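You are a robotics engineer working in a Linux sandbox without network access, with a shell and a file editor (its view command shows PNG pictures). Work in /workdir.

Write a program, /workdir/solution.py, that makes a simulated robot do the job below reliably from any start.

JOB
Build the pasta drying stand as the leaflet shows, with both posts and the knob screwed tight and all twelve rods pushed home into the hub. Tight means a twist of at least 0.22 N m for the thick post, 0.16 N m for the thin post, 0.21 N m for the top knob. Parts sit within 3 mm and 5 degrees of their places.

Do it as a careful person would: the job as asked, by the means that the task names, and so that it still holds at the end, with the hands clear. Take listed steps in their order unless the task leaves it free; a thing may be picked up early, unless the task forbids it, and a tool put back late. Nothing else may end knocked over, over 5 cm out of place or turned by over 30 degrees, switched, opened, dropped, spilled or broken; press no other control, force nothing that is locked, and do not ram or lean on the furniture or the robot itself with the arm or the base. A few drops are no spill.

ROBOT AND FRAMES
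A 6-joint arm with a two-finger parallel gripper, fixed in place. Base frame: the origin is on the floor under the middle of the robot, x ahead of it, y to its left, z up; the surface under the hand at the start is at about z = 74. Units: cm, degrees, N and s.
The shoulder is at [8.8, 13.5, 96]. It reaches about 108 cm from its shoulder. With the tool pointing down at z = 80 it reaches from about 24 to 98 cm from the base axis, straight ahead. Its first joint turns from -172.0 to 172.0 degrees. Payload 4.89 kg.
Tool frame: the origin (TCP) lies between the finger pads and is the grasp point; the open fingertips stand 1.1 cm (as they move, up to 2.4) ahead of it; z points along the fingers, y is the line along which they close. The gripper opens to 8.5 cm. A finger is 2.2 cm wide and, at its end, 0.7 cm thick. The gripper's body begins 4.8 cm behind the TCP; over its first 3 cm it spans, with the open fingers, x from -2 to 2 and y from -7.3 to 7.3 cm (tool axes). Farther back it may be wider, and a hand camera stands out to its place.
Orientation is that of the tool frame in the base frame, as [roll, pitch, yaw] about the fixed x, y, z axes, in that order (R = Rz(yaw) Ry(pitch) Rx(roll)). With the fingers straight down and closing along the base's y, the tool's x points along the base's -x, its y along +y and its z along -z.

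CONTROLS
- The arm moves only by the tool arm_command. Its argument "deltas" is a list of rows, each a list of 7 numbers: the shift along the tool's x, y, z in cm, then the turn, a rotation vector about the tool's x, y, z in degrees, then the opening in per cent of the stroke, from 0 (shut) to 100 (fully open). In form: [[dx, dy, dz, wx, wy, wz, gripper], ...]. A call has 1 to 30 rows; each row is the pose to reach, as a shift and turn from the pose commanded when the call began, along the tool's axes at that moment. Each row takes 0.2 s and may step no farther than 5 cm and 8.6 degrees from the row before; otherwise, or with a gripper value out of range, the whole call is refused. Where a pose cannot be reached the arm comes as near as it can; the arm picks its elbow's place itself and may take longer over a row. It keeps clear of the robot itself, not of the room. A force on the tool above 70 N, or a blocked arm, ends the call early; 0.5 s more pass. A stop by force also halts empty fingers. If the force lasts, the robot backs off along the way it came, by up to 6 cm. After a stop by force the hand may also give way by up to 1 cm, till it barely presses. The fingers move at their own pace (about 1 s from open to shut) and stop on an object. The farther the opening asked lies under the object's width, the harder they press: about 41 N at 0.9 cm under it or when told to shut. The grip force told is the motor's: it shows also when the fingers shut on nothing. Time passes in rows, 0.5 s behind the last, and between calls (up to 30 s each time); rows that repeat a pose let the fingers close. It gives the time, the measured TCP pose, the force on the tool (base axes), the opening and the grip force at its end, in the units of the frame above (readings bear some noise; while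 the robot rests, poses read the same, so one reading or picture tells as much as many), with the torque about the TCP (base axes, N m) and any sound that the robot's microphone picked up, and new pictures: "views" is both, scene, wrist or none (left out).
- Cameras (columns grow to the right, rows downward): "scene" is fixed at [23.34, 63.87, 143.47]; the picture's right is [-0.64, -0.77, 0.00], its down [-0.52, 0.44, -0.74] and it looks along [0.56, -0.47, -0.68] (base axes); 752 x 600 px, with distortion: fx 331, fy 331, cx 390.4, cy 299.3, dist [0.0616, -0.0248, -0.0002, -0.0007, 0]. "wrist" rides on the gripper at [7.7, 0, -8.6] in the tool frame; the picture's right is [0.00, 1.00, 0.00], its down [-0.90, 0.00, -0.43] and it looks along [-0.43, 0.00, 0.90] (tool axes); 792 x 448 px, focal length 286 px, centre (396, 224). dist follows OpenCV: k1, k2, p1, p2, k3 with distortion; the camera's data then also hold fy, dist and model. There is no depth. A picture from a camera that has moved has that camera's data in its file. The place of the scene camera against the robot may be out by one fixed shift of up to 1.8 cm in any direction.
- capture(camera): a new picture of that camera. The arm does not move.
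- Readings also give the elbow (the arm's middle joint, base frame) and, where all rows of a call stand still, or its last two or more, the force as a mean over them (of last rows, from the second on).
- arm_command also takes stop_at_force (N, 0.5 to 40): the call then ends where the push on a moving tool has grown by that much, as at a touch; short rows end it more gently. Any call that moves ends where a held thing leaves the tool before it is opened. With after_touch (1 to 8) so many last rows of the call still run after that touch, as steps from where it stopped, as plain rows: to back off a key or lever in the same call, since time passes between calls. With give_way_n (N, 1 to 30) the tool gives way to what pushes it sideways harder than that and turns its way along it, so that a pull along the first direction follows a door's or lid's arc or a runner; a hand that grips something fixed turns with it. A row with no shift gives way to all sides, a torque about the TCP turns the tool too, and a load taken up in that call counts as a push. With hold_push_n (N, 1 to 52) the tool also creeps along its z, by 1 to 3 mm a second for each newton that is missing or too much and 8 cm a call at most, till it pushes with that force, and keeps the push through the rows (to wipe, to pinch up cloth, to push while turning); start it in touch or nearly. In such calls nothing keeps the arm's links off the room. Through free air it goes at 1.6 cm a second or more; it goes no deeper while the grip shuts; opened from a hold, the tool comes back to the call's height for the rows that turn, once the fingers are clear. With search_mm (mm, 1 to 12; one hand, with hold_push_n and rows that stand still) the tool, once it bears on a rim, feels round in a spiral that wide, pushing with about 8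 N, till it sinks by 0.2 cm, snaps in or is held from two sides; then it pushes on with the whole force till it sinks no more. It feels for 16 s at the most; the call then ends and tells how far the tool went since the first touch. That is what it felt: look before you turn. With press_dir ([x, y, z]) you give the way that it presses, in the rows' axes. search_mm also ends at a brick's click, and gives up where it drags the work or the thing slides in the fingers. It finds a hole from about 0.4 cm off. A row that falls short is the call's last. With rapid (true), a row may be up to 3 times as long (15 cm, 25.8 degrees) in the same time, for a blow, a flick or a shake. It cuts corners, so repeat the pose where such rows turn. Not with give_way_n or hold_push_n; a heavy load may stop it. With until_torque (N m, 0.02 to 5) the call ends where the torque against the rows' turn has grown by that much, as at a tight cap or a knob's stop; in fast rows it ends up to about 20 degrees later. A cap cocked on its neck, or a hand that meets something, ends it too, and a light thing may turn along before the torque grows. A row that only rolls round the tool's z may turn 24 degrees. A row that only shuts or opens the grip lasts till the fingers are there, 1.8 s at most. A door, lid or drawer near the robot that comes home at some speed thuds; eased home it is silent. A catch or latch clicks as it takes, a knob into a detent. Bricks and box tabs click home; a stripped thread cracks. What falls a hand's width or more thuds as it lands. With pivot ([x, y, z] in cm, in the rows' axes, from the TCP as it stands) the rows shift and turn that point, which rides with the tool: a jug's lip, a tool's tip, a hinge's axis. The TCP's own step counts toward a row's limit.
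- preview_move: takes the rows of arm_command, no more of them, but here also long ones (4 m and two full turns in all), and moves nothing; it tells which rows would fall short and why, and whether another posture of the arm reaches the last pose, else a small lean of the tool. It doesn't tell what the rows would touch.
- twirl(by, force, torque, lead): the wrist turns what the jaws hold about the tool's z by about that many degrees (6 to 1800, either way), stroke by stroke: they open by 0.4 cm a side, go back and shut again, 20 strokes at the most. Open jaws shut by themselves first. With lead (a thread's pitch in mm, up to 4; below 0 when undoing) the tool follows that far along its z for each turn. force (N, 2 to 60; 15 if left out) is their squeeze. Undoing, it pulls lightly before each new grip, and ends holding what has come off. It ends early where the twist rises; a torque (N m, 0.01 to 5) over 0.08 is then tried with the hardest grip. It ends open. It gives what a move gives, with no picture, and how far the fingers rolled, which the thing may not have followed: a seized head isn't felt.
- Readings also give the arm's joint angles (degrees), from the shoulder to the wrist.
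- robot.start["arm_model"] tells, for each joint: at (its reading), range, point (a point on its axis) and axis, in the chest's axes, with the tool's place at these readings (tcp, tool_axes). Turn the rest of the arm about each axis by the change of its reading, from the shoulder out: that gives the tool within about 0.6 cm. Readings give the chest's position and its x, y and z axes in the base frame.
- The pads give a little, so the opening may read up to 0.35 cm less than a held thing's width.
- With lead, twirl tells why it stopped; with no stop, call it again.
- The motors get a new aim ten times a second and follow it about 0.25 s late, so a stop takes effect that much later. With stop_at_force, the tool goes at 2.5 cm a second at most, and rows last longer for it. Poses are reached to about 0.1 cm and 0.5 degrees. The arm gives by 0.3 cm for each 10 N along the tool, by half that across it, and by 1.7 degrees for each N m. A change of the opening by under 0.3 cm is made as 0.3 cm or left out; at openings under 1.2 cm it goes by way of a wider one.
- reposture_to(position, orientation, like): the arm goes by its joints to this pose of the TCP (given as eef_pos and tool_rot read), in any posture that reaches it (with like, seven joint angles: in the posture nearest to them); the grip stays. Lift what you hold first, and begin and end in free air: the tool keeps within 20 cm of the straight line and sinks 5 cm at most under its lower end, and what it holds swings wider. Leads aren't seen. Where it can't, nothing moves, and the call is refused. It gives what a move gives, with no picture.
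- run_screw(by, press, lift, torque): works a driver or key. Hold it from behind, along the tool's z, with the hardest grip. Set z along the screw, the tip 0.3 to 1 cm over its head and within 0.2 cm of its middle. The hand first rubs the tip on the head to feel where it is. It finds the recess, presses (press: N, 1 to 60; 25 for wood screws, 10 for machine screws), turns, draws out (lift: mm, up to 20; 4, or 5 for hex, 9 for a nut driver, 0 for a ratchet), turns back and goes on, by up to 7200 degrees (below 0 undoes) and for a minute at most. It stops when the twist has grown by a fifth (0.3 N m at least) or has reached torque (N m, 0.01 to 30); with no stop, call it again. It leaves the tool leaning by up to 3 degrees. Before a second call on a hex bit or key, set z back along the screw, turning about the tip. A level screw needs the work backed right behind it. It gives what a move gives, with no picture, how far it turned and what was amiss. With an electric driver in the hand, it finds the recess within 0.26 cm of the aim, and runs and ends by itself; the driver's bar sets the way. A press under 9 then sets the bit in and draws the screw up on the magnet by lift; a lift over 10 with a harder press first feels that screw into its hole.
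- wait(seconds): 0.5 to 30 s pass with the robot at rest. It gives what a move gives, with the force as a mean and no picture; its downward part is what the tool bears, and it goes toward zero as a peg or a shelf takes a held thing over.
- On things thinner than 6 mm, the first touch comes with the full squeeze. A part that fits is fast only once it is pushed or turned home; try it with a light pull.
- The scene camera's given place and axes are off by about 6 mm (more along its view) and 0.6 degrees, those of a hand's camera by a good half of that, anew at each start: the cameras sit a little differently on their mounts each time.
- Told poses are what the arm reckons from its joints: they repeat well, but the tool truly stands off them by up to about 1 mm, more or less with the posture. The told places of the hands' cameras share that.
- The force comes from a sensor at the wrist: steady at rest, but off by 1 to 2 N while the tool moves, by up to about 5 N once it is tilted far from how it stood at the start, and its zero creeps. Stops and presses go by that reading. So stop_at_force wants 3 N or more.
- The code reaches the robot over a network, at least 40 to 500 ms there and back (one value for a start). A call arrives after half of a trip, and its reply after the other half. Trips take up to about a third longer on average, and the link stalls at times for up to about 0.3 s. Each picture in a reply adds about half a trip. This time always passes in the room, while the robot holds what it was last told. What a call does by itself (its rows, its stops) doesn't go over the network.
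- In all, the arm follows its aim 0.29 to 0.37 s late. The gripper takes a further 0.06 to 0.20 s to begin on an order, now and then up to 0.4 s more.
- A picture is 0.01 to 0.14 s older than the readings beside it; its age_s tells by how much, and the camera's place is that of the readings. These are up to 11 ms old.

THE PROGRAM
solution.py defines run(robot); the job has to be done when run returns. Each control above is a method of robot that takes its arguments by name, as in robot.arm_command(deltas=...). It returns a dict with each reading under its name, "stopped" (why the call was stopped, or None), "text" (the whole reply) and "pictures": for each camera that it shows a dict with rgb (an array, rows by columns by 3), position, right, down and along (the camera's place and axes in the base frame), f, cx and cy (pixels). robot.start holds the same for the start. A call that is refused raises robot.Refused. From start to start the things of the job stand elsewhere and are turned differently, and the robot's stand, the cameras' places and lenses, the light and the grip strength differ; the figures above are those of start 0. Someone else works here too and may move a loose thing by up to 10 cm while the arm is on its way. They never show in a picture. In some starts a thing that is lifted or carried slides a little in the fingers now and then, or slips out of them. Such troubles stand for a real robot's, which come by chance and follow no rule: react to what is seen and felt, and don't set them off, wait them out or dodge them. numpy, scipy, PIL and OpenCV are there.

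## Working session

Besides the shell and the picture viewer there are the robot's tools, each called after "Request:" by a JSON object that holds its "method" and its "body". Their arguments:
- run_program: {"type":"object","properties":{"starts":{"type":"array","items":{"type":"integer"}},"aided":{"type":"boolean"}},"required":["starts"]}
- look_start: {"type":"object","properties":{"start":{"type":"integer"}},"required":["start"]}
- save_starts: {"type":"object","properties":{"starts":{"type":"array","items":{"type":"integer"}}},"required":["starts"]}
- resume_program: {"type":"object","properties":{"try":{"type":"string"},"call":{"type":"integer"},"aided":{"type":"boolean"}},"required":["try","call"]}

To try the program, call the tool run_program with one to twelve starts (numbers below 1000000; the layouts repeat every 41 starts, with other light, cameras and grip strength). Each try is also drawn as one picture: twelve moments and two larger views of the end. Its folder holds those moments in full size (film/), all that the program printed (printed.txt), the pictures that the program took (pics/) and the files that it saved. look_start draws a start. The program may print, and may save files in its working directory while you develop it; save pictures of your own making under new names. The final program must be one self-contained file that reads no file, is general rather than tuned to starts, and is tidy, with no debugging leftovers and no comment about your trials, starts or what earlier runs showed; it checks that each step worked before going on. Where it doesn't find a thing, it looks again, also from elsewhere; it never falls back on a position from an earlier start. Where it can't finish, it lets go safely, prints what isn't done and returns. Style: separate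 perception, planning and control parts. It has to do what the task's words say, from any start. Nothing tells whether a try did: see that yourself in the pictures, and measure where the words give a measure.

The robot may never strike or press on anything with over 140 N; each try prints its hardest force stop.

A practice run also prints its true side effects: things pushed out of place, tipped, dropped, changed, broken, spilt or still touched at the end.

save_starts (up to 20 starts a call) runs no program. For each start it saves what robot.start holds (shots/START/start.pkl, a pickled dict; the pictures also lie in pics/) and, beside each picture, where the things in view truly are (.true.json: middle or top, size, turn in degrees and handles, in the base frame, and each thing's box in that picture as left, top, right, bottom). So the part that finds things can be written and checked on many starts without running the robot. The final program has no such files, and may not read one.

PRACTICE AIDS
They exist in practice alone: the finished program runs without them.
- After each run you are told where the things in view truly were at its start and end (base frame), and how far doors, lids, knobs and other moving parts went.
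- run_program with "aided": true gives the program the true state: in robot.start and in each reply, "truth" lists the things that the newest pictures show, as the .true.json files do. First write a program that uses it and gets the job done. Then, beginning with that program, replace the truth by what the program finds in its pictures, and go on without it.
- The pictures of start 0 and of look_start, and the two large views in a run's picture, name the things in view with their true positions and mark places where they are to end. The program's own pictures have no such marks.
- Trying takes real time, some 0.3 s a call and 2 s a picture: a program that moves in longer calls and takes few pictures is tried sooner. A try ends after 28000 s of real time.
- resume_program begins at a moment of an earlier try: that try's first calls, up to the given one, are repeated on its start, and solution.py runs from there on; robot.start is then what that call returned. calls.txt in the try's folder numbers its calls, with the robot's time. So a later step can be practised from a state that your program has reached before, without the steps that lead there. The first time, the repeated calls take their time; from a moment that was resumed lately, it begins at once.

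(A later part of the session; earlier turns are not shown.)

Request:
{"method": "run_program", "body": {"starts": [7,10,14,18,23,29,31,34]}}

```text
start 7: the program ran to its end; ended at 1654 s after 688 calls; force stops 0; side effects: none; picture: runs/041_start7/film.png
truly, at the start (base frame, cm): marble foot middle [52.9, -30.5, 76.2], turned 97.0 degrees; flour dish middle [95.6, -19.5, 75.2], turned 114.0 degrees; rod hub middle [53.1, -80.7, 75.8], turned 91.0 degrees; brass collar middle [71.0, -38.9, 74.5], turned -54.0 degrees; drying rod middle [84.2, -3.5, 76.1], turned -80.0 degrees; drying rod middle [81.1, -4.1, 76.1], turned -80.0 degrees; drying rod middle [77.9, -4.7, 76.1], turned -80.0 degrees; drying rod middle [74.8, -5.2, 76.1], turned -80.0 degrees; drying rod middle [71.6, -5.8, 76.1], turned -80.0 degrees; drying rod middle [68.5, -6.3, 76.1], turned -80.0 degrees; drying rod middle [33.3, -45.3, 76.1], turned -23.0 degrees; drying rod middle [32.1, -48.2, 76.1], turned -23.0 degrees; drying rod middle [30.8, -51.2, 76.1], turned -23.0 degrees; drying rod middle [29.6, -54.1, 76.1], turned -23.0 degrees; drying rod middle [28.3, -57.1, 76.1], turned -23.0 degrees; drying rod middle [27.1, -60.0, 76.1], turned -23.0 degrees
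truly, at the end (base frame, cm): marble foot middle [52.9, -30.5, 76.2], turned 97.0 degrees; flour dish middle [52.9, -30.4, 77.4], turned 94.0 degrees; rod hub middle [52.8, -30.4, 95.9], turned 106.0 degrees; brass collar middle [52.8, -30.5, 98.2], turned -68.0 degrees; drying rod middle [62.7, -32.8, 95.1], turned 166.0 degrees; drying rod middle [55.6, -40.1, 95.1], turned 106.0 degrees; drying rod middle [45.8, -37.7, 95.1], turned -134.0 degrees; drying rod middle [62.5, -18.5, 75.1], turned -98.0 degrees; drying rod middle [43.1, -33.2, 95.1], turned 15.0 degrees; drying rod middle [64.9, -25.6, 74.5], turned 153.0 degrees; drying rod middle [45.5, -23.5, 95.1], turned -43.0 degrees; drying rod middle [50.0, -20.7, 95.0], turned -74.0 degrees; drying rod middle [43.0, -28.0, 95.1], turned -14.0 degrees; drying rod middle [55.3, -20.6, 95.1], turned 76.0 degrees; drying rod middle [50.4, -40.2, 95.1], turned 76.0 degrees; drying rod middle [60.1, -37.5, 95.1], turned 136.0 degrees
Trying again: practice drop of the rod hub.
Trying again: practice drop of the drying rod.
Trying again: practice drop of the drying rod.
Trying again: practice drop of the drying rod.
Trying again: practice drop of the drying rod.
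Trying again: practice drop of the drying rod.
Trying again: practice drop of the drying rod.
Trying again: practice drop of the drying rod.
Trying again: practice drop of the drying rod.
Trying again: practice drop of the drying rod.
Trying again: practice drop of the drying rod.
Not finished, as no rod can be brought to the next hole: 2 rods not home.

start 10: the program ran to its end; ended at 1570 s after 748 calls; force stops 0; side effects: ps rod on the floor; picture: runs/041_start10/film.png
truly, at the start (base frame, cm): marble foot middle [66.6, -32.9, 76.2], turned -160.0 degrees; flour dish middle [102.3, -21.9, 75.2], turned -81.0 degrees; rod hub middle [53.6, -70.6, 75.8], turned 100.0 degrees; brass collar middle [77.9, -53.1, 74.5], turned 103.0 degrees; drying rod middle [86.1, 2.6, 76.1], turned -11.0 degrees; drying rod middle [85.5, -0.5, 76.1], turned -11.0 degrees; drying rod middle [84.9, -3.7, 76.1], turned -11.0 degrees; drying rod middle [84.3, -6.8, 76.1], turned -11.0 degrees; drying rod middle [83.6, -9.9, 76.1], turned -11.0 degrees; drying rod middle [83.0, -13.1, 76.1], turned -11.0 degrees; drying rod middle [47.6, -40.4, 76.1], turned -31.0 degrees; drying rod middle [45.9, -43.2, 76.1], turned -31.0 degrees; drying rod middle [44.3, -45.9, 76.1], turned -31.0 degrees; drying rod middle [42.6, -48.7, 76.1], turned -31.0 degrees; drying rod middle [41.0, -51.4, 76.1], turned -31.0 degrees; drying rod middle [39.3, -54.1, 76.1], turned -31.0 degrees
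truly, at the end (base frame, cm): marble foot middle [66.7, -32.8, 76.2], turned -163.0 degrees; flour dish middle [66.7, -32.9, 77.4], turned -104.0 degrees; rod hub middle [66.6, -32.8, 95.9], turned 16.0 degrees; brass collar middle [66.7, -32.8, 98.2], turned 107.0 degrees; drying rod middle [86.1, 2.5, 76.1], turned -11.0 degrees; drying rod middle [54.9, -22.0, 0.5], turned 120.0 degrees; drying rod middle [69.1, -23.0, 95.1], turned -104.0 degrees; drying rod middle [73.7, -25.6, 95.1], turned 46.0 degrees; drying rod middle [78.3, -55.8, 74.5], turned 58.0 degrees; drying rod middle [69.3, -42.6, 95.1], turned 105.0 degrees; drying rod middle [76.4, -35.2, 95.0], turned -14.0 degrees; drying rod middle [73.9, -39.9, 95.0], turned 136.0 degrees; drying rod middle [76.4, -30.2, 95.1], turned -165.0 degrees; drying rod middle [64.0, -42.6, 95.1], turned 76.0 degrees; drying rod middle [59.5, -40.1, 95.1], turned -134.0 degrees; drying rod middle [63.8, -23.1, 95.1], turned -74.0 degrees
Trying again: practice drop of the rod hub.
Trying again: practice drop of the drying rod.
Trying again: practice drop of the drying rod.
Trying again: practice drop of the drying rod.
Trying again: practice drop of the drying rod.
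Trying again: practice drop of the drying rod.
Trying again: practice drop of the drying rod.
Trying again: practice drop of the drying rod.
Trying again: practice drop of the drying rod.
Trying again: practice drop of the drying rod.
Trying again: practice drop of the drying rod.
lan_transfer
    options = grasps(thing)
  File "solution.py", line 1086, in grasps
    return list(top_grasps(thing))
  File "solution.py", line 1051, in top_grasps
    height, width = {THICK: (6.0, 3.6), THIN: (7.8, 2.8), HUB: (0, 3.8),
                    ~~~~~~~~~~~~~~~~~~~~~~~~~~~~~~~~~~~~~~~~~~~~~~~~~~~~
                     COLLAR: (0, 2.75), KNOB: (0.9, 3.25)}[thing.part]
                     ~~~~~~~~~~~~~~~~~~~~~~~~~~~~~~~~~~~~~^^^^^^^^^^^^
KeyError: Part(name='drying rod', colour='beige', lumps=(((0, 0.5), (15.0, 0.5)),), seat=0.0, stud=0.0, hole=(), twist=0.0, thread=0.0, count=12)

start 14: the program ran to its end; ended at 1945 s after 793 calls; force stops 0; side effects: none; picture: runs/041_start14/film.png
truly, at the start (base frame, cm): marble foot middle [69.0, -24.5, 76.2], turned -36.0 degrees; flour dish middle [99.0, -15.0, 75.2], turned -147.0 degrees; rod hub middle [53.4, -65.9, 75.8], turned 155.0 degrees; brass collar middle [63.8, -5.9, 74.5], turned -61.0 degrees; drying rod middle [86.0, 17.5, 76.1], turned -54.0 degrees; drying rod middle [83.4, 15.7, 76.1], turned -54.0 degrees; drying rod middle [80.8, 13.8, 76.1], turned -54.0 degrees; drying rod middle [78.2, 11.9, 76.1], turned -54.0 degrees; drying rod middle [75.6, 10.0, 76.1], turned -54.0 degrees; drying rod middle [73.0, 8.1, 76.1], turned -54.0 degrees; drying rod middle [45.4, -21.8, 76.1], turned -52.0 degrees; drying rod middle [42.9, -23.8, 76.1], turned -52.0 degrees; drying rod middle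 [40.4, -25.8, 76.1], turned -52.0 degrees; drying rod middle [37.9, -27.7, 76.1], turned -52.0 degrees; drying rod middle [35.3, -29.7, 76.1], turned -52.0 degrees; drying rod middle [32.8, -31.7, 76.1], turned -52.0 degrees
truly, at the end (base frame, cm): marble foot middle [69.0, -24.5, 76.2], turned -34.0 degrees; flour dish middle [69.0, -24.5, 77.4], turned -166.0 degrees; rod hub middle [69.1, -24.4, 95.9], turned -178.0 degrees; drying rod middle [60.5, -29.8, 95.1], turned -148.0 degrees; drying rod middle [64.2, -33.3, 95.1], turned 61.0 degrees; drying rod middle [63.7, -15.8, 95.0], turned 122.0 degrees; drying rod middle [68.7, -14.3, 95.1], turned 92.0 degrees; drying rod middle [39.1, -52.9, 74.5], turned -62.0 degrees; drying rod middle [73.7, -15.4, 95.0], turned 64.0 degrees; drying rod middle [74.4, -33.0, 95.1], turned 122.0 degrees; drying rod middle [69.3, -34.6, 95.1], turned 92.0 degrees; thick post middle [69.0, -24.5, 82.0], turned 138.0 degrees; thin post middle [69.0, -24.5, 93.0], turned -155.0 degrees
Trying again: practice drop of the rod hub.
Trying again: practice drop of the drying rod.
Trying again: practice drop of the drying rod.
Trying again: practice drop of the drying rod.
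Trying again: practice drop of the drying rod.
Trying again: practice drop of the drying rod.
Trying again: practice drop of the drying rod.
Trying again: the drying rod is not between the fingers.
Trying again: the drying rod is not between the fingers.
Trying again: the drying rod is not between the fingers.
Trying again: the drying rod is not between the fingers.
Trying again: the drying rod is not between the fingers.
Trying again: practice drop of the drying rod.
Trying again: practice drop of the drying rod.
Trying again: practice drop of the drying rod.
Trying again: practice drop of the drying rod.
Not finished, as no rod can be brought to the next hole: 2 rods not home.

start 18: the program ran to its end; ended at 1763 s after 840 calls; force stops 0; side effects: none; picture: runs/041_start18/film.png
truly, at the start (base frame, cm): marble foot middle [65.9, -38.8, 76.2], turned -27.0 degrees; flour dish middle [91.0, -20.6, 75.2], turned -138.0 degrees; rod hub middle [53.3, -75.2, 75.8], turned 131.0 degrees; brass collar middle [72.2, -22.0, 74.5], turned -46.0 degrees; drying rod middle [80.3, 1.1, 76.1], turned -40.0 degrees; drying rod middle [78.2, -1.3, 76.1], turned -40.0 degrees; drying rod middle [76.1, -3.8, 76.1], turned -40.0 degrees; drying rod middle [74.1, -6.2, 76.1], turned -40.0 degrees; drying rod middle [72.0, -8.7, 76.1], turned -40.0 degrees; drying rod middle [70.0, -11.1, 76.1], turned -40.0 degrees; drying rod middle [40.4, -37.0, 76.1], turned -54.0 degrees; drying rod middle [37.9, -38.9, 76.1], turned -54.0 degrees; drying rod middle [35.3, -40.8, 76.1], turned -54.0 degrees; drying rod middle [32.7, -42.7, 76.1], turned -54.0 degrees; drying rod middle [30.1, -44.5, 76.1], turned -54.0 degrees; drying rod middle [27.5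, -46.4, 76.1], turned -54.0 degrees
truly, at the end (base frame, cm): marble foot middle [65.9, -38.8, 76.2], turned -28.0 degrees; flour dish middle [65.9, -38.8, 77.4], turned -159.0 degrees; rod hub middle [65.9, -38.8, 95.9], turned 152.0 degrees; brass collar middle [65.9, -38.8, 98.2], turned -62.0 degrees; drying rod middle [57.0, -34.0, 95.1], turned -29.0 degrees; drying rod middle [55.8, -39.3, 95.1], turned 2.0 degrees; drying rod middle [61.2, -47.8, 95.0], turned -118.0 degrees; drying rod middle [66.2, -49.1, 95.0], turned -89.0 degrees; drying rod middle [74.6, -33.4, 95.0], turned 31.0 degrees; drying rod middle [71.3, -47.5, 95.0], turned 122.0 degrees; drying rod middle [75.0, -43.5, 95.0], turned 153.0 degrees; drying rod middle [70.4, -29.8, 95.0], turned -116.0 degrees; drying rod middle [76.1, -38.4, 95.0], turned -178.0 degrees; drying rod middle [65.6, -28.7, 95.1], turned 91.0 degrees; drying rod middle [60.6, -30.1, 95.1], turned 121.0 degrees; drying rod middle [57.3, -44.2, 95.0], turned 32.0 degrees
Trying again: practice drop of the rod hub.
Trying again: practice drop of the drying rod.
Trying again: the rod did not go into its hole.
Trying again: practice drop of the drying rod.
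Trying again: practice drop of the drying rod.
Trying again: practice drop of the drying rod.
Trying again: practice drop of the drying rod.
Trying again: the drying rod is not between the fingers.
Trying again: practice drop of the drying rod.
Trying again: practice drop of the drying rod.
Trying again: practice drop of the drying rod.
Trying again: practice drop of the drying rod.
Trying again: the drying rod is not between the fingers.
Trying again: practice drop of the drying rod.
Trying again: practice drop of the drying rod.
Trying again: practice drop of the drying rod.

start 23: the program ran to its end; ended at 2499 s after 943 calls; force stops 0; side effects: ps rest a tipped; ps rest a on the floor; ps rod on the floor; picture: runs/041_start23/film.png
truly, at the start (base frame, cm): marble foot middle [64.7, -21.7, 76.2], turned 174.0 degrees; flour dish middle [93.4, -14.9, 75.2], turned 45.0 degrees; rod hub middle [20.8, -55.4, 75.8], turned 155.0 degrees; brass collar middle [102.2, -5.0, 74.5], turned 177.0 degrees; drying rod middle [83.6, 9.0, 76.1], turned -31.0 degrees; drying rod middle [81.9, 6.3, 76.1], turned -31.0 degrees; drying rod middle [80.3, 3.5, 76.1], turned -31.0 degrees; drying rod middle [78.6, 0.8, 76.1], turned -31.0 degrees; drying rod middle [77.0, -2.0, 76.1], turned -31.0 degrees; drying rod middle [75.4, -4.7, 76.1], turned -31.0 degrees; drying rod middle [46.5, -40.5, 76.1], turned -21.0 degrees; drying rod middle [45.4, -43.5, 76.1], turned -21.0 degrees; drying rod middle [44.3, -46.5, 76.1], turned -21.0 degrees; drying rod middle [43.1, -49.5, 76.1], turned -21.0 degrees; drying rod middle [42.0, -52.5, 76.1], turned -21.0 degrees; drying rod middle [40.9, -55.5, 76.1], turned -21.0 degrees
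truly, at the end (base frame, cm): marble foot middle [64.7, -21.3, 76.2], turned 174.0 degrees; flour dish middle [64.8, -21.3, 77.4], turned 33.0 degrees; rod hub middle [64.7, -21.3, 95.9], turned -142.0 degrees; brass collar middle [64.7, -21.3, 98.2], turned 154.0 degrees; drying rod middle [72.6, -14.9, 95.1], turned 40.0 degrees; drying rod middle [56.6, -27.4, 95.1], turned 36.0 degrees; drying rod middle [74.2, -25.1, 95.0], turned -22.0 degrees; drying rod middle [66.2, -31.4, 95.0], turned 99.0 degrees; drying rod middle [71.0, -29.3, 95.0], turned -52.0 degrees; drying rod middle [60.8, -30.6, 95.1], turned -113.0 degrees; drying rod middle [82.9, -26.9, 74.5], turned 176.0 degrees; drying rod middle [74.7, -19.7, 95.0], turned -170.0 degrees; drying rod middle [68.4, -11.8, 95.1], turned -110.0 degrees; drying rod middle [63.6, -11.2, 95.1], turned -84.0 degrees; drying rod middle [54.3, -22.4, 95.0], turned 5.0 degrees; thick post middle [64.7, -21.3, 82.0], turned 158.0 degrees
Trying again: a move was stopped: stopped in row 9: the held thing left the tool; the commanded pose is now the measured one.
Trying again: a move was stopped: stopped in row 5: the held thing left the tool; the commanded pose is now the measured one.
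Trying again: practice drop of the rod hub.
Trying again: practice drop of the drying rod.
Trying again: the drying rod is not between the fingers.
Trying again: the drying rod is not between the fingers.
Trying again: practice drop of the drying rod.
Trying again: practice drop of the drying rod.
Trying again: the drying rod is not between the fingers.
Trying again: practice drop of the drying rod.
Trying again: the rod did not go into its hole.
Trying again: practice drop of the drying rod.
Trying again: practice drop of the drying rod.
Trying again: practice drop of the drying rod.
Trying again: practice drop of the drying rod.
Trying again: practice drop of the drying rod.
Trying again: practice drop of the drying rod.
Trying again: practice drop of the drying rod.
Not finished, as no rod can be brought to the next hole: 2 rods not home.

start 29: the program ran to its end; ended at 2381 s after 997 calls; force stops 0; side effects: ps rod on the floor; ps rod on the floor; ps rod on the floor; picture: runs/041_start29/film.png
truly, at the start (base frame, cm): marble foot middle [49.1, -30.2, 76.2], turned 111.0 degrees; flour dish middle [88.4, -26.5, 75.2], turned 43.0 degrees; rod hub middle [40.0, -79.1, 75.8], turned 171.0 degrees; brass collar middle [66.9, -17.9, 74.5], turned 7.0 degrees; drying rod middle [88.6, 0.2, 76.1], turned -70.0 degrees; drying rod middle [85.6, -0.9, 76.1], turned -70.0 degrees; drying rod middle [82.6, -2.0, 76.1], turned -70.0 degrees; drying rod middle [79.6, -3.1, 76.1], turned -70.0 degrees; drying rod middle [76.6, -4.2, 76.1], turned -70.0 degrees; drying rod middle [73.6, -5.3, 76.1], turned -70.0 degrees; drying rod middle [37.4, -47.2, 76.1], turned -16.0 degrees; drying rod middle [36.5, -50.3, 76.1], turned -16.0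 degrees; drying rod middle [35.6, -53.4, 76.1], turned -16.0 degrees; drying rod middle [34.7, -56.5, 76.1], turned -16.0 degrees; drying rod middle [33.8, -59.5, 76.1], turned -16.0 degrees; drying rod middle [32.9, -62.6, 76.1], turned -16.0 degrees
truly, at the end (base frame, cm): marble foot middle [49.1, -30.1, 76.2], turned 111.0 degrees; flour dish middle [49.1, -30.1, 77.4], turned 26.0 degrees; rod hub middle [49.0, -30.1, 95.9], turned -110.0 degrees; brass collar middle [49.0, -30.1, 98.2], turned -3.0 degrees; drying rod middle [60.0, -51.2, 75.1], turned 119.0 degrees; drying rod middle [56.4, -52.1, 75.1], turned 133.0 degrees; drying rod middle [52.8, -20.6, 95.1], turned -112.0 degrees; drying rod middle [47.4, -20.0, 95.0], turned -81.0 degrees; drying rod middle [45.4, -39.5, 95.1], turned -112.0 degrees; drying rod middle [41.4, -36.8, 95.1], turned 42.0 degrees; drying rod middle [31.4, -54.0, 0.5], turned -42.0 degrees; drying rod middle [42.3, -22.5, 95.0], turned -48.0 degrees; drying rod middle [29.1, -24.2, 0.5], turned -27.0 degrees; drying rod middle [39.5, -26.9, 95.0], turned -18.0 degrees; drying rod middle [39.1, -31.9, 95.1], turned 11.0 degrees; drying rod middle [22.5, 35.4, 0.5], turned -85.0 degrees
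Trying again: practice drop of the rod hub.
Trying again: practice drop of the drying rod.
Trying again: practice drop of the drying rod.
Trying again: practice drop of the drying rod.
Trying again: practice drop of the drying rod.
Trying again: practice drop of the drying rod.
Trying again: practice drop of the drying rod.
Trying again: the rod did not go into its hole.
Trying again: practice drop of the drying rod.
Trying again: practice drop of the drying rod.
Trying again: the drying rod is not between the fingers.
Trying again: the drying rod is not between the fingers.
Trying again: the drying rod is not between the fingers.
Trying again: the drying rod is not between the fingers.
Trying again: the drying rod is not between the fingers.
Trying again: the drying rod is not between the fingers.
Trying again: the drying rod is not between the fingers.
Trying again: the drying rod is not between the fingers.
Trying again: the drying rod is not between the fingers.
Trying again: the drying rod is not between the fingers.
Trying again: the drying rod is not between the fingers.
Trying again: the drying rod is not in the hand.
Not finished, as the drying rod was not found: 5 rods not home.

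start 31: the program ran to its end; ended at 1690 s after 717 calls; force stops 0; side effects: none; picture: runs/041_start31/film.png
truly, at the start (base frame, cm): marble foot middle [68.7, -37.3, 76.2], turned -116.0 degrees; flour dish middle [93.5, -19.8, 75.2], turned -110.0 degrees; rod hub middle [48.1, -76.9, 75.8], turned -157.0 degrees; brass collar middle [63.1, -11.6, 74.5], turned 21.0 degrees; drying rod middle [83.3, -0.4, 76.1], turned -40.0 degrees; drying rod middle [81.3, -2.9, 76.1], turned -40.0 degrees; drying rod middle [79.2, -5.3, 76.1], turned -40.0 degrees; drying rod middle [77.2, -7.8, 76.1], turned -40.0 degrees; drying rod middle [75.2, -10.3, 76.1], turned -40.0 degrees; drying rod middle [73.1, -12.7, 76.1], turned -40.0 degrees; drying rod middle [39.8, -43.3, 76.1], turned -49.0 degrees; drying rod middle [37.4, -45.4, 76.1], turned -49.0 degrees; drying rod middle [34.9, -47.4, 76.1], turned -49.0 degrees; drying rod middle [32.5, -49.5, 76.1], turned -49.0 degrees; drying rod middle [30.1, -51.6, 76.1], turned -49.0 degrees; drying rod middle [27.6, -53.7, 76.1], turned -49.0 degrees
truly, at the end (base frame, cm): marble foot middle [68.7, -37.3, 76.2], turned -116.0 degrees; flour dish middle [68.7, -37.3, 77.4], turned -129.0 degrees; rod hub middle [68.8, -37.3, 95.9], turned -135.0 degrees; brass collar middle [68.7, -37.3, 98.2], turned 3.0 degrees; drying rod middle [61.5, -44.7, 95.0], turned 45.0 degrees; drying rod middle [65.2, -26.7, 74.5], turned -135.0 degrees; drying rod middle [71.3, -27.5, 95.1], turned -104.0 degrees; drying rod middle [78.5, -34.7, 95.1], turned -165.0 degrees; drying rod middle [75.8, -44.6, 95.1], turned -46.0 degrees; drying rod middle [71.4, -47.1, 95.1], turned 105.0 degrees;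 drying rod middle [78.6, -39.8, 95.1], turned -14.0 degrees; drying rod middle [75.9, -30.2, 95.1], turned -135.0 degrees; drying rod middle [66.1, -27.6, 95.1], turned -75.0 degrees; drying rod middle [66.2, -47.1, 95.1], turned 75.0 degrees; drying rod middle [59.0, -40.0, 95.1], turned 15.0 degrees; drying rod middle [61.6, -30.2, 95.1], turned -45.0 degrees
Trying again: a move was stopped: stopped in row 3: the held thing left the tool; the commanded pose is now the measured one.
Trying again: practice drop of the rod hub.
Trying again: practice drop of the drying rod.
Trying again: practice drop of the drying rod.
Trying again: practice drop of the drying rod.
Trying again: practice drop of the drying rod.
Trying again: practice drop of the drying rod.
Trying again: practice drop of the drying rod.
Trying again: practice drop of the drying rod.
Trying again: practice drop of the drying rod.
Trying again: practice drop of the drying rod.
Trying again: practice drop of the drying rod.
Trying again: practice drop of the drying rod.
Not finished, as no rod can be brought to the next hole: 1 rods not home.

start 34: the program ran to its end; ended at 2091 s after 1000 calls; force stops 0; side effects: ps rod on the floor; picture: runs/041_start34/film.png
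truly, at the start (base frame, cm): marble foot middle [72.8, -17.1, 76.2], turned -64.0 degrees; flour dish middle [103.1, -10.5, 75.2], turned -130.0 degrees; rod hub middle [55.3, -59.3, 75.8], turned 112.0 degrees; brass collar middle [86.5, -33.2, 74.5], turned 167.0 degrees; drying rod middle [93.2, 11.5, 76.1], turned -77.0 degrees; drying rod middle [90.0, 10.7, 76.1], turned -77.0 degrees; drying rod middle [86.9, 10.0, 76.1], turned -77.0 degrees; drying rod middle [83.8, 9.3, 76.1], turned -77.0 degrees; drying rod middle [80.7, 8.5, 76.1], turned -77.0 degrees; drying rod middle [77.6, 7.8, 76.1], turned -77.0 degrees; drying rod middle [51.3, -41.7, 76.1], turned -53.0 degrees; drying rod middle [48.7, -43.6, 76.1], turned -53.0 degrees; drying rod middle [46.2, -45.5, 76.1], turned -53.0 degrees; drying rod middle [43.6, -47.4, 76.1], turned -53.0 degrees; drying rod middle [41.0, -49.4, 76.1], turned -53.0 degrees; drying rod middle [38.5, -51.3, 76.1], turned -53.0 degrees
truly, at the end (base frame, cm): marble foot middle [72.8, -17.3, 76.2], turned -65.0 degrees; flour dish middle [72.8, -17.3, 77.4], turned -145.0 degrees; rod hub middle [72.7, -17.4, 95.9], turned -109.0 degrees; brass collar middle [72.7, -17.4, 98.2], turned 170.0 degrees; drying rod middle [71.0, -7.2, 95.0], turned -81.0 degrees; drying rod middle [65.9, -9.8, 95.0], turned -47.0 degrees; drying rod middle [69.2, -26.9, 95.1], turned -111.0 degrees; drying rod middle [65.0, -24.0, 95.1], turned -139.0 degrees; drying rod middle [62.7, -19.3, 95.1], turned 11.0 degrees; drying rod middle [63.1, -14.1, 95.1], turned -19.0 degrees; drying rod middle [74.5, -27.3, 95.1], turned 100.0 degrees; drying rod middle [76.0, -7.8, 95.1], turned -109.0 degrees; drying rod middle [80.3, -10.8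, 95.1], turned -139.0 degrees; drying rod middle [79.2, -25.1, 95.1], turned -50.0 degrees; drying rod middle [88.2, -22.3, 74.5], turned -174.0 degrees; thick post middle [72.8, -17.3, 82.0], turned 160.0 degrees
Trying again: the rod hub is not between the fingers.
Trying again: practice drop of the rod hub.
Trying again: practice drop of the drying rod.
Trying again: practice drop of the drying rod.
Trying again: practice drop of the drying rod.
Trying again: practice drop of the drying rod.
Trying again: practice drop of the drying rod.
Trying again: practice drop of the drying rod.
Trying again: practice drop of the drying rod.
Trying again: practice drop of the drying rod.
Trying again: practice drop of the drying rod.
Trying again: the drying rod is not between the fingers.
Trying again: the drying rod is not between the fingers.
Trying again: the rod did not go into its hole.
Trying again: the rod did not go into its hole.
Trying again: the drying rod is not between the fingers.
Trying again: practice drop of the drying rod.
Trying again: practice drop of the drying rod.
Not finished, as no rod can be brought to the next hole: 2 rods not home.
```

```bash
cd /workdir; for s in 7 10 14 18 23 29 31 34; do echo "=== $s"; grep -E '^(## |!! (take|insert|seek|shift|put_back)|>> shift)' runs/041_start$s/log.txt | grep -v 'practice drop' | sed -e 's/drying rod //; s/## //; s/cpu /t/; s/the drying rod is //' | cut -c1-70 | tr '\n' ';' | sed 's/;drop/\ndrop/g'; echo; done | cut -c1-420
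```

```text
=== 7
drop rod hub [0.06,0.,28.69] [0.,0.,1.]
drop [9.82,-9.49,21.28] [0.72,-0.69,0.];found [11.75,-6.62,2.99] [-0.67,0.67,0.33] t1
drop [-15.99,-4.56,15.19] [-0.95,0.33,0.];found [-16.15,-4.54,0.51] [-0.95,0.31,0.] t3
drop [-2.98,13.52,25.76] [-0.62,0.79,0.];found [12.78,5.65,0.5] [-0.91,0.42,0.] t1;>> shift drying rod;>> shift drying rod
drop [2.66,14.54,24.6] [-0.38,-0.93,0.];found [2.72,15.37,1.55] [0.38,0.91,-0.16] t2;>> shift drying rod;>> shift drying rod
drop [-10.86,-11.22,20.07] [-0.78,-0.63,0.01];found [-13.37,-7.09,1.73] [0.91,0.37,0.17] t2;>> shift drying rod;>> shift drying rod
drop [9.76,13.49,31.11] [-0.11,-0.99,-0.];found [9.8,11.7,0.5] [0.13,0.99,0.] t2;>> shift drying rod;>> shift drying rod;>> shift drying rod;>> shift drying rod
drop [-3.32,-13.22,21.27] [-0.24,-0.97,0.01];found [-2.72,-13.18,2.97] [0.27,0.9,0.34] t1;>> shift drying rod;>> shift drying rod
drop [13.49,-9.34,20.47] [0.26,-0.96,-0.];found [13.66,-9.35,0.51] [-0.26,0.96,0.] t2;>> shift drying rod;>> shift drying rod;>> shift drying rod;>> shift drying rod
drop [9.66,-11.06,23.76] [0.71,-0.7,0.01];found [8.06,-12.43,1.75] [-0.69,0.71,0.17] t2;>> shift drying rod;>> shift drying rod;>> shift drying rod
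drop [13.21,-3.32,21.33] [0.97,-0.24,0.];found [13.47,-2.27,3.03] [-0.91,0.25,0.32] t2;>> shift drying rod;>> shift drying rod;>> shift drying rod;>> shift drying rod;>> shift drying rod;GAVE UP no rod can be brought to the next hole;
=== 10
drop rod hub [0.13,-2.69,29.76] [0.,0.,1.];found rod hub [-1.26,-20.4,1.21] [0.,0.,1.] t1
drop [-4.7,-13.74,15.32] [-0.57,-0.8,0.2];found [-5.29,-14.61,1.51] [0.57,0.8,0.16] t3
drop [-12.4,-12.43,10.26] [0.82,-0.57,-0.];found [-11.91,-11.73,1.69] [-0.89,0.44,0.16] t4
drop [14.3,8.32,28.41] [-0.92,-0.38,-0.];found [16.21,13.7,0.5] [0.98,0.2,-0.] t3
drop [-9.64,-11.18,31.3] [-0.93,0.36,0.];found [-11.14,-10.41,2.06] [-0.93,0.32,0.21] t3
drop [7.94,-7.93,31.31] [-0.67,-0.74,-0.];found [11.71,-22.98,0.5] [0.53,0.85,0.] t2;>> shift drying rod;>> shift drying rod
drop [-8.05,10.01,21.] [-0.95,-0.3,0.];found [-8.21,9.87,0.5] [0.95,0.31,0.] t1;>> shift drying rod
drop [0.93,14.09,22.14] [0.26,0.97,-0.];found [-5.02,16.22,0.5] [0.37,0.93,-0.] t2;>> shift drying rod
drop [-12.71,7.7,20.6] [-0.99,-0.16,-0.];found [-12.79,7.66,0.5] [0.99,0.16,-0.] t1;>> shift drying rod
drop [-17.45,1.64,16.8] [-0.47,0.88,-0.];found [-17.64,1.62,0.5] [-0.48,0.88,0.] t2;>> shift drying rod
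drop [-10.05,12.69,26.15] [-0.75,0.67,-0.];found [13.28,5.43,5.32] [0.57,0.55,-0.61] t2;
=== 14
>> shift thick post 
drop rod hub [-0.12,0.07,28.65] [0.,0.,1.]
drop [-3.66,-13.27,21.03] [0.75,0.63,0.19];found [0.89,-20.54,0.5] [0.8,0.6,-0.] t1
drop [-15.34,-8.64,26.43] [0.16,0.98,0.09];found [-15.22,-8.63,0.5] [0.16,0.99,-0.] t4
drop [-3.2,-15.22,18.92] [-0.32,-0.95,-0.];found [-3.17,-15.95,1.5] [0.31,0.94,0.16] t1
drop [-2.32,-16.41,19.77] [-0.2,-0.98,0.];found [-1.74,-18.13,0.5] [0.23,0.97,0.] t1
drop [7.19,-11.67,21.32] [0.53,-0.85,0.];found [-29.95,-28.49,0.49] [-0.47,0.88,0.] t6
drop [7.04,5.03,29.21] [0.26,-0.97,0.];found [8.92,5.75,22.3] [0.85,0.53,-0.] t2;found [9.01,5.66,22.3] [0.85,0.52,-0.] t2;!! take the is not between the fingers;found [9.03,5.65,22.3] [0.85,0.52,-0.] t2;!! take the is not between the fingers;found [9.01,5.65,22.3] [0.85,0.52,-0.] t2;!! take the is not between the fingers;found [9.02,5.64,22.3] [0.85,0.52,-0.] t1;!! take the is not between the fingers;found [9.,5.63,
drop [-11.43,0.51,21.82] [-0.26,-0.97,-0.];found [-11.41,0.51,0.5] [0.26,0.97,0.] t3
drop [-6.36,-12.07,21.22] [-0.47,-0.88,-0.];found [-5.86,-13.38,1.6] [0.54,0.82,0.17] t1
drop [-7.53,10.22,25.63] [-0.04,-1.,0.];found [-20.79,3.89,1.05] [0.89,0.45,-0.06] t3
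drop [-2.36,15.61,25.71] [-0.98,0.2,-0.];found [-8.83,11.98,0.5] [0.94,0.33,0.] t1;found [33.53,18.29,0.5] [0.,1.,0.] t2;>> shift drying rod;>> shift drying rod;GAVE UP no rod can be brought to the next hole;
=== 18
drop rod hub [-0.11,-0.03,28.81] [0.,0.,1.]
drop [-13.22,-7.61,13.15] [-0.94,-0.33,-0.];found [-13.24,-7.69,1.52] [0.93,0.32,0.16] t3;!! insert_rod the rod did not go into its hole
drop [6.84,-14.28,22.27] [0.51,-0.86,-0.];found [-28.87,-15.34,0.51] [-0.,1.,0.] t8
drop [-17.61,-0.76,31.23] [-0.76,0.65,-0.];found [-17.76,-0.69,0.51] [-0.76,0.65,0.] t3
drop [-6.49,-13.87,33.01] [-0.19,-0.98,-0.01];found [-8.43,-15.02,0.5] [0.21,0.98,-0.] t1
drop [-7.52,-14.38,17.03] [-0.66,-0.76,0.];found [-8.42,-16.28,0.5] [0.71,0.7,0.] t1;found [-33.63,-3.91,2.42] [-0.52,0.85,-0.06] t1;!! take the is not between the fingers
drop [1.5,13.51,31.31] [-0.99,-0.14,-0.01];found [-16.92,16.64,0.5] [-1.,0.05,-0.] t2
drop [-13.39,-11.38,16.75] [-0.93,-0.36,-0.03];found [-14.21,-11.72,0.5] [0.93,0.37,-0.] t2
drop [-8.25,-11.8,20.3] [-0.57,-0.82,-0.];found [-8.33,-11.58,2.66] [0.52,0.79,0.32] t2
drop [-6.81,0.98,30.42] [-0.91,-0.42,-0.];found [-2.22,1.54,4.26] [0.91,0.38,-0.17] t3;found [-2.12,1.58,4.21] [0.91,0.38,-0.16] t4;!! take the is not between the fingers
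drop [-17.32,3.64,18.03] [-0.84,0.54,-0.];found [-17.23,3.61,0.5] [-0.84,0.54,0.] t2
drop [-14.84,9.5,24.79] [-0.99,0.13,-0.];found [-14.76,9.56,0.5] [-0.99,0.13,0.] t2
drop [-11.85,7.9,23.67] [-0.89,0.45,-0.];found [-8.81,14.75,0.5] [-0.96,0.26,0.] t3;
=== 23
found thick post [-10.69,-34.26,1.8] [-0.66,0.75,0.] t3;>> shift thick post ;!! shift a move was stopped: stopped in row 5: the held thing left the;found thick post [-13.19,-30.94,2.89] [-0.62,0.72,0.3] t2;>> shift thick post 
drop rod hub [-0.03,-0.05,28.82] [-0.,-0.,1.]
drop [13.52,11.25,14.74] [0.82,-0.57,-0.];found [13.53,11.25,0.51] [-0.82,0.57,0.] t5;found [13.53,11.26,0.51] [-0.82,0.57,0.] t5;!! take the is not between the fingers;found [13.54,11.24,0.51] [-0.82,0.57,0.] t5;!! take the is not between the fingers
drop [16.35,7.1,18.65] [0.92,-0.4,0.];found [15.71,7.41,0.51] [-0.92,0.4,-0.] t3
drop [2.11,-15.48,27.73] [0.91,-0.41,0.];found [-19.16,-21.44,3.1] [-0.93,0.36,0.] t2;found [18.09,11.85,0.71] [1.,0.,0.01] t8;!! take the is not between the fingers
drop [13.68,1.93,21.25] [0.91,-0.1,0.41];found [13.,0.06,3.09] [0.93,-0.04,-0.36] t2;!! insert_rod the rod did not go into its hole
drop [3.53,-11.3,25.81] [1.,-0.05,0.];found [18.12,-5.14,0.5] [-1.,0.06,-0.] t4;>> shift drying rod;>> shift drying rod
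drop [-15.77,-2.7,22.41] [-1.,-0.04,0.];found [-16.61,-3.09,0.51] [1.,0.02,-0.] t1;>> shift drying rod
drop [-15.85,-1.06,22.2] [-0.99,-0.16,0.];found [-17.16,-1.07,0.51] [0.99,0.17,0.] t1;>> shift drying rod
drop [-15.81,-1.04,22.23] [-0.99,-0.15,-0.];found [-16.07,-0.98,1.69] [0.98,0.14,0.14] t1;>> shift drying rod
drop [-16.79,6.,21.57] [-1.,-0.05,-0.01];!! seek the was not found;GAVE UP the was not found
drop [-11.36,11.13,22.29] [-0.63,0.77,0.];found [-12.12,11.16,1.35] [-0.67,0.72,-0.19] t2;found [9.05,23.41,2.1] [0.51,0.86,-0.] t9
drop [-12.2,6.03,21.34] [-0.9,0.44,-0.];found [3.67,9.79,21.1] [0.34,0.94,-0.04] t2;>> shift drying rod;>> shift drying rod;GAVE UP no rod can be brought to the next hole;
=== 29
drop rod hub [-0.23,-2.63,29.73] [0.,-0.,1.];found rod hub [-0.33,-6.07,7.18] [-0.04,-0.68,-0.73] t4;>> shift rod hub;found rod hub [-34.85,-29.58,1.21] [-0.,0.,1.] t2
drop [-13.42,7.88,23.2] [-0.53,0.85,-0.];!! seek the was not found;GAVE UP the was not found
drop [-17.7,2.92,23.27] [-0.88,0.47,0.];!! seek the was not found;GAVE UP the was not found
drop [-12.18,-4.58,23.81] [-0.53,0.85,0.];found [-12.34,-4.42,0.5] [-0.53,0.85,0.] t1;>> shift drying rod
drop [5.58,16.9,16.44] [-0.26,0.96,0.];found [5.53,16.85,0.51] [-0.26,0.96,0.] t1
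drop [-11.01,7.03,31.38] [-0.26,0.97,0.];found [31.01,32.21,2.28] [0.94,0.35,0.01] t15
drop [15.34,-4.58,18.28] [0.24,-0.97,-0.01];found [15.25,-4.22,0.51] [-0.24,0.97,0.] t1;!! insert_rod the rod did not go into its hole
drop [15.67,-5.03,18.66] [0.25,-0.97,-0.];found [15.66,-4.94,0.51] [-0.24,0.97,0.] t1
drop [2.47,-13.65,21.57] [0.17,-0.99,0.01];found [10.96,-21.12,1.15] [-0.49,0.87,0.01] t2;found [10.96,-21.1,1.19] [-0.49,0.87,0.] t2;!! take the is not between the fingers;found [10.99,-21.18,1.15] [-0.49,0.87,0.] t1;!! take the is not between the fingers;found [10.94,-21.08,1.15] [-0.49,0.87,0.] t1;!! take the is not between the fingers;found [11.02,-21.16,1.21] [-0.49,0.87,0.] t1;!! take the is not between the fin
=== 31
found thick post [-23.94,6.13,1.79] [0.64,0.77,0.] t4
drop rod hub [0.,0.03,28.72] [0.,-0.,1.]
drop [8.08,4.85,29.6] [-0.37,-0.9,0.24];found [19.49,2.08,0.5] [-0.11,0.99,-0.] t1
drop [8.28,-10.72,32.68] [-0.01,-0.84,0.54];found [4.49,-17.26,0.5] [0.79,0.61,0.] t1
drop [-2.04,-2.8,33.94] [0.17,0.99,0.];found [-21.58,-1.72,0.51] [0.17,0.98,0.] t2
drop [-7.8,-7.59,32.7] [-0.67,-0.74,0.];found [-8.63,-7.27,3.33] [0.55,0.73,0.41] t1
drop [-10.17,-12.18,17.68] [-0.67,-0.74,-0.];found [-10.5,-12.65,1.48] [0.66,0.74,0.17] t1
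drop [-6.13,-4.12,32.43] [-0.76,-0.66,-0.];found [-8.77,-6.77,3.42] [0.77,0.49,0.41] t2
drop [-7.11,-12.99,19.52] [-0.48,-0.88,-0.];found [-7.02,-12.8,1.61] [0.47,0.86,0.16] t1
drop [-5.66,2.92,30.92] [-0.9,-0.44,-0.01];found [-3.6,10.61,0.5] [0.71,0.7,-0.] t2;>> shift drying rod;>> shift drying rod
drop [-14.33,-2.46,24.48] [-0.8,-0.6,0.];found [-17.98,0.83,0.5] [0.74,0.67,0.] t2;>> shift drying rod;>> shift drying rod
drop [-26.33,-8.91,14.97] [-0.95,0.3,0.];found [-32.91,-10.65,2.71] [-0.86,0.52,0.] t2;>> shift drying rod;>> shift drying rod
drop [-15.38,5.1,22.33] [-0.96,0.27,-0.];found [-15.85,6.05,0.51] [-0.96,0.27,0.] t2;>> shift drying rod;>> shift drying rod;>> shift drying rod;GAVE UP no rod can be brought to the next hole;
=== 34
found rod hub [-10.49,-40.51,1.21] [-0.,0.,1.] t1;!! take the rod hub is not between the fingers
drop rod hub [-1.84,-1.89,29.62] [-0.,0.01,1.];found rod hub [-7.57,-8.5,3.79] [0.32,0.41,-0.85] t3;>> shift rod hub;found rod hub [-21.8,-7.04,1.21] [-0.,0.,1.] t3
drop [13.,2.68,20.66] [0.41,-0.91,0.];found [12.95,2.76,0.51] [-0.41,0.91,0.] t1
drop [-5.03,16.67,15.62] [-0.48,0.88,0.];found [-5.17,16.76,0.51] [-0.47,0.88,0.] t2
drop [-3.73,17.01,15.62] [-0.48,0.87,-0.];found [-3.88,17.06,0.51] [-0.49,0.87,0.] t2
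drop [-7.,12.41,19.66] [-0.61,0.79,0.];found [-6.15,12.64,1.91] [-0.7,0.69,-0.17] t1
drop [-8.77,10.29,21.28] [-0.64,0.76,0.];found [-9.07,9.91,3.12] [-0.6,0.73,-0.33] t2
drop [11.26,-11.2,22.24] [0.65,-0.76,-0.];found [11.72,-11.38,1.66] [-0.65,0.74,0.15] t1
drop [8.71,-10.34,21.23] [0.65,-0.76,0.];found [8.98,-9.7,3.13] [-0.59,0.73,0.34] t2
drop [2.42,17.26,28.39] [0.28,0.96,0.];found [-2.96,18.18,0.5] [0.28,0.96,0.] t2;>> shift drying rod
drop [-3.97,3.41,31.07] [0.2,0.98,0.];found [2.75,9.15,22.3] [0.31,0.95,-0.] t5;found [-1.86,11.07,22.29] [-0.16,0.99,0.] t2;!! take the is not between the fingers;found [14.97,32.31,2.1] [0.97,0.24,-0.] t8;!! take the is not between the fingers;!! insert_rod the rod did not go into its hole;!! insert_rod the rod did not go into its hole;found [-2.52,9.87,22.3] [-0.17,0.99,-0.] t13;!! take the is not between the fing
drop [15.19,-2.66,23.31] [0.99,0.13,0.];found [15.17,-3.58,1.71] [0.98,0.1,-0.16] t1
drop [16.04,-5.12,24.26] [0.99,0.11,0.];found [15.32,-5.09,0.51] [0.99,0.11,0.] t2;>> shift drying rod;>> shift drying rod;GAVE UP no rod can be brought to the next hole;
```

```bash
cd /workdir; f=runs/041_start23/log.txt; grep -n -E 'leant|^(!! (take|put_on|shift)|## |>> shift)' $f | grep -v 'practice drop' | cut -c1-330 | head -24
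```

```text
95:!! put_on a move was stopped: stopped in row 9: the held thing left the tool; the commanded pose is now the measured one
170:## found thick post [-10.69,-34.26,1.8] [-0.66,0.75,0.] cpu 3
172:>> shift thick post 
193:!! shift a move was stopped: stopped in row 5: the held thing left the tool; the commanded pose is now the measured one
194:!! put_on a move was stopped: stopped in row 5: the held thing left the tool; the commanded pose is now the measured one
232:## found thick post [-13.19,-30.94,2.89] [-0.62,0.72,0.3] cpu 2
234:>> shift thick post 
431:## drop rod hub [-0.03,-0.05,28.82] [-0.,-0.,1.]
606:## drop drying rod [13.52,11.25,14.74] [0.82,-0.57,-0.]
647:## found drying rod [13.53,11.25,0.51] [-0.82,0.57,0.] cpu 5
698:## found drying rod [13.53,11.26,0.51] [-0.82,0.57,0.] cpu 5
699:!! take the drying rod is not between the fingers
751:## found drying rod [13.54,11.24,0.51] [-0.82,0.57,0.] cpu 5
752:!! take the drying rod is not between the fingers
813:## drop drying rod [16.35,7.1,18.65] [0.92,-0.4,0.]
862:## found drying rod [15.71,7.41,0.51] [-0.92,0.4,-0.] cpu 3
933:## drop drying rod [2.11,-15.48,27.73] [0.91,-0.41,0.]
962:## found drying rod [-19.16,-21.44,3.1] [-0.93,0.36,0.] cpu 2
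1067:## found drying rod [18.09,11.85,0.71] [1.,0.,0.01] cpu 8
1068:!! take the drying rod is not between the fingers
1089: c391 t1308 pick/travel 3 [83.12,-9.58,79.62] e [-0.08,0.11,-0.06] er [0.1,0.2,-0.1] q7 -16 F [-1.1,0.4,1.5] Tz -0.03 w 0.96 27.8  ['the forearm leant on something, up to 6 N']
1091: c392 t1316 present/hover 30 [78.04,-12.13,92.07] e [0.04,0.03,0.] er [0.2,0.2,-0.1] q7 -9 F [0.,1.3,1.] Tz -0.06 w 0.96 28.1  ['the forearm leant on something, up to 6 N']
1096:## drop drying rod [13.68,1.93,21.25] [0.91,-0.1,0.41]
1145:## found drying rod [13.,0.06,3.09] [0.93,-0.04,-0.36] cpu 2
```

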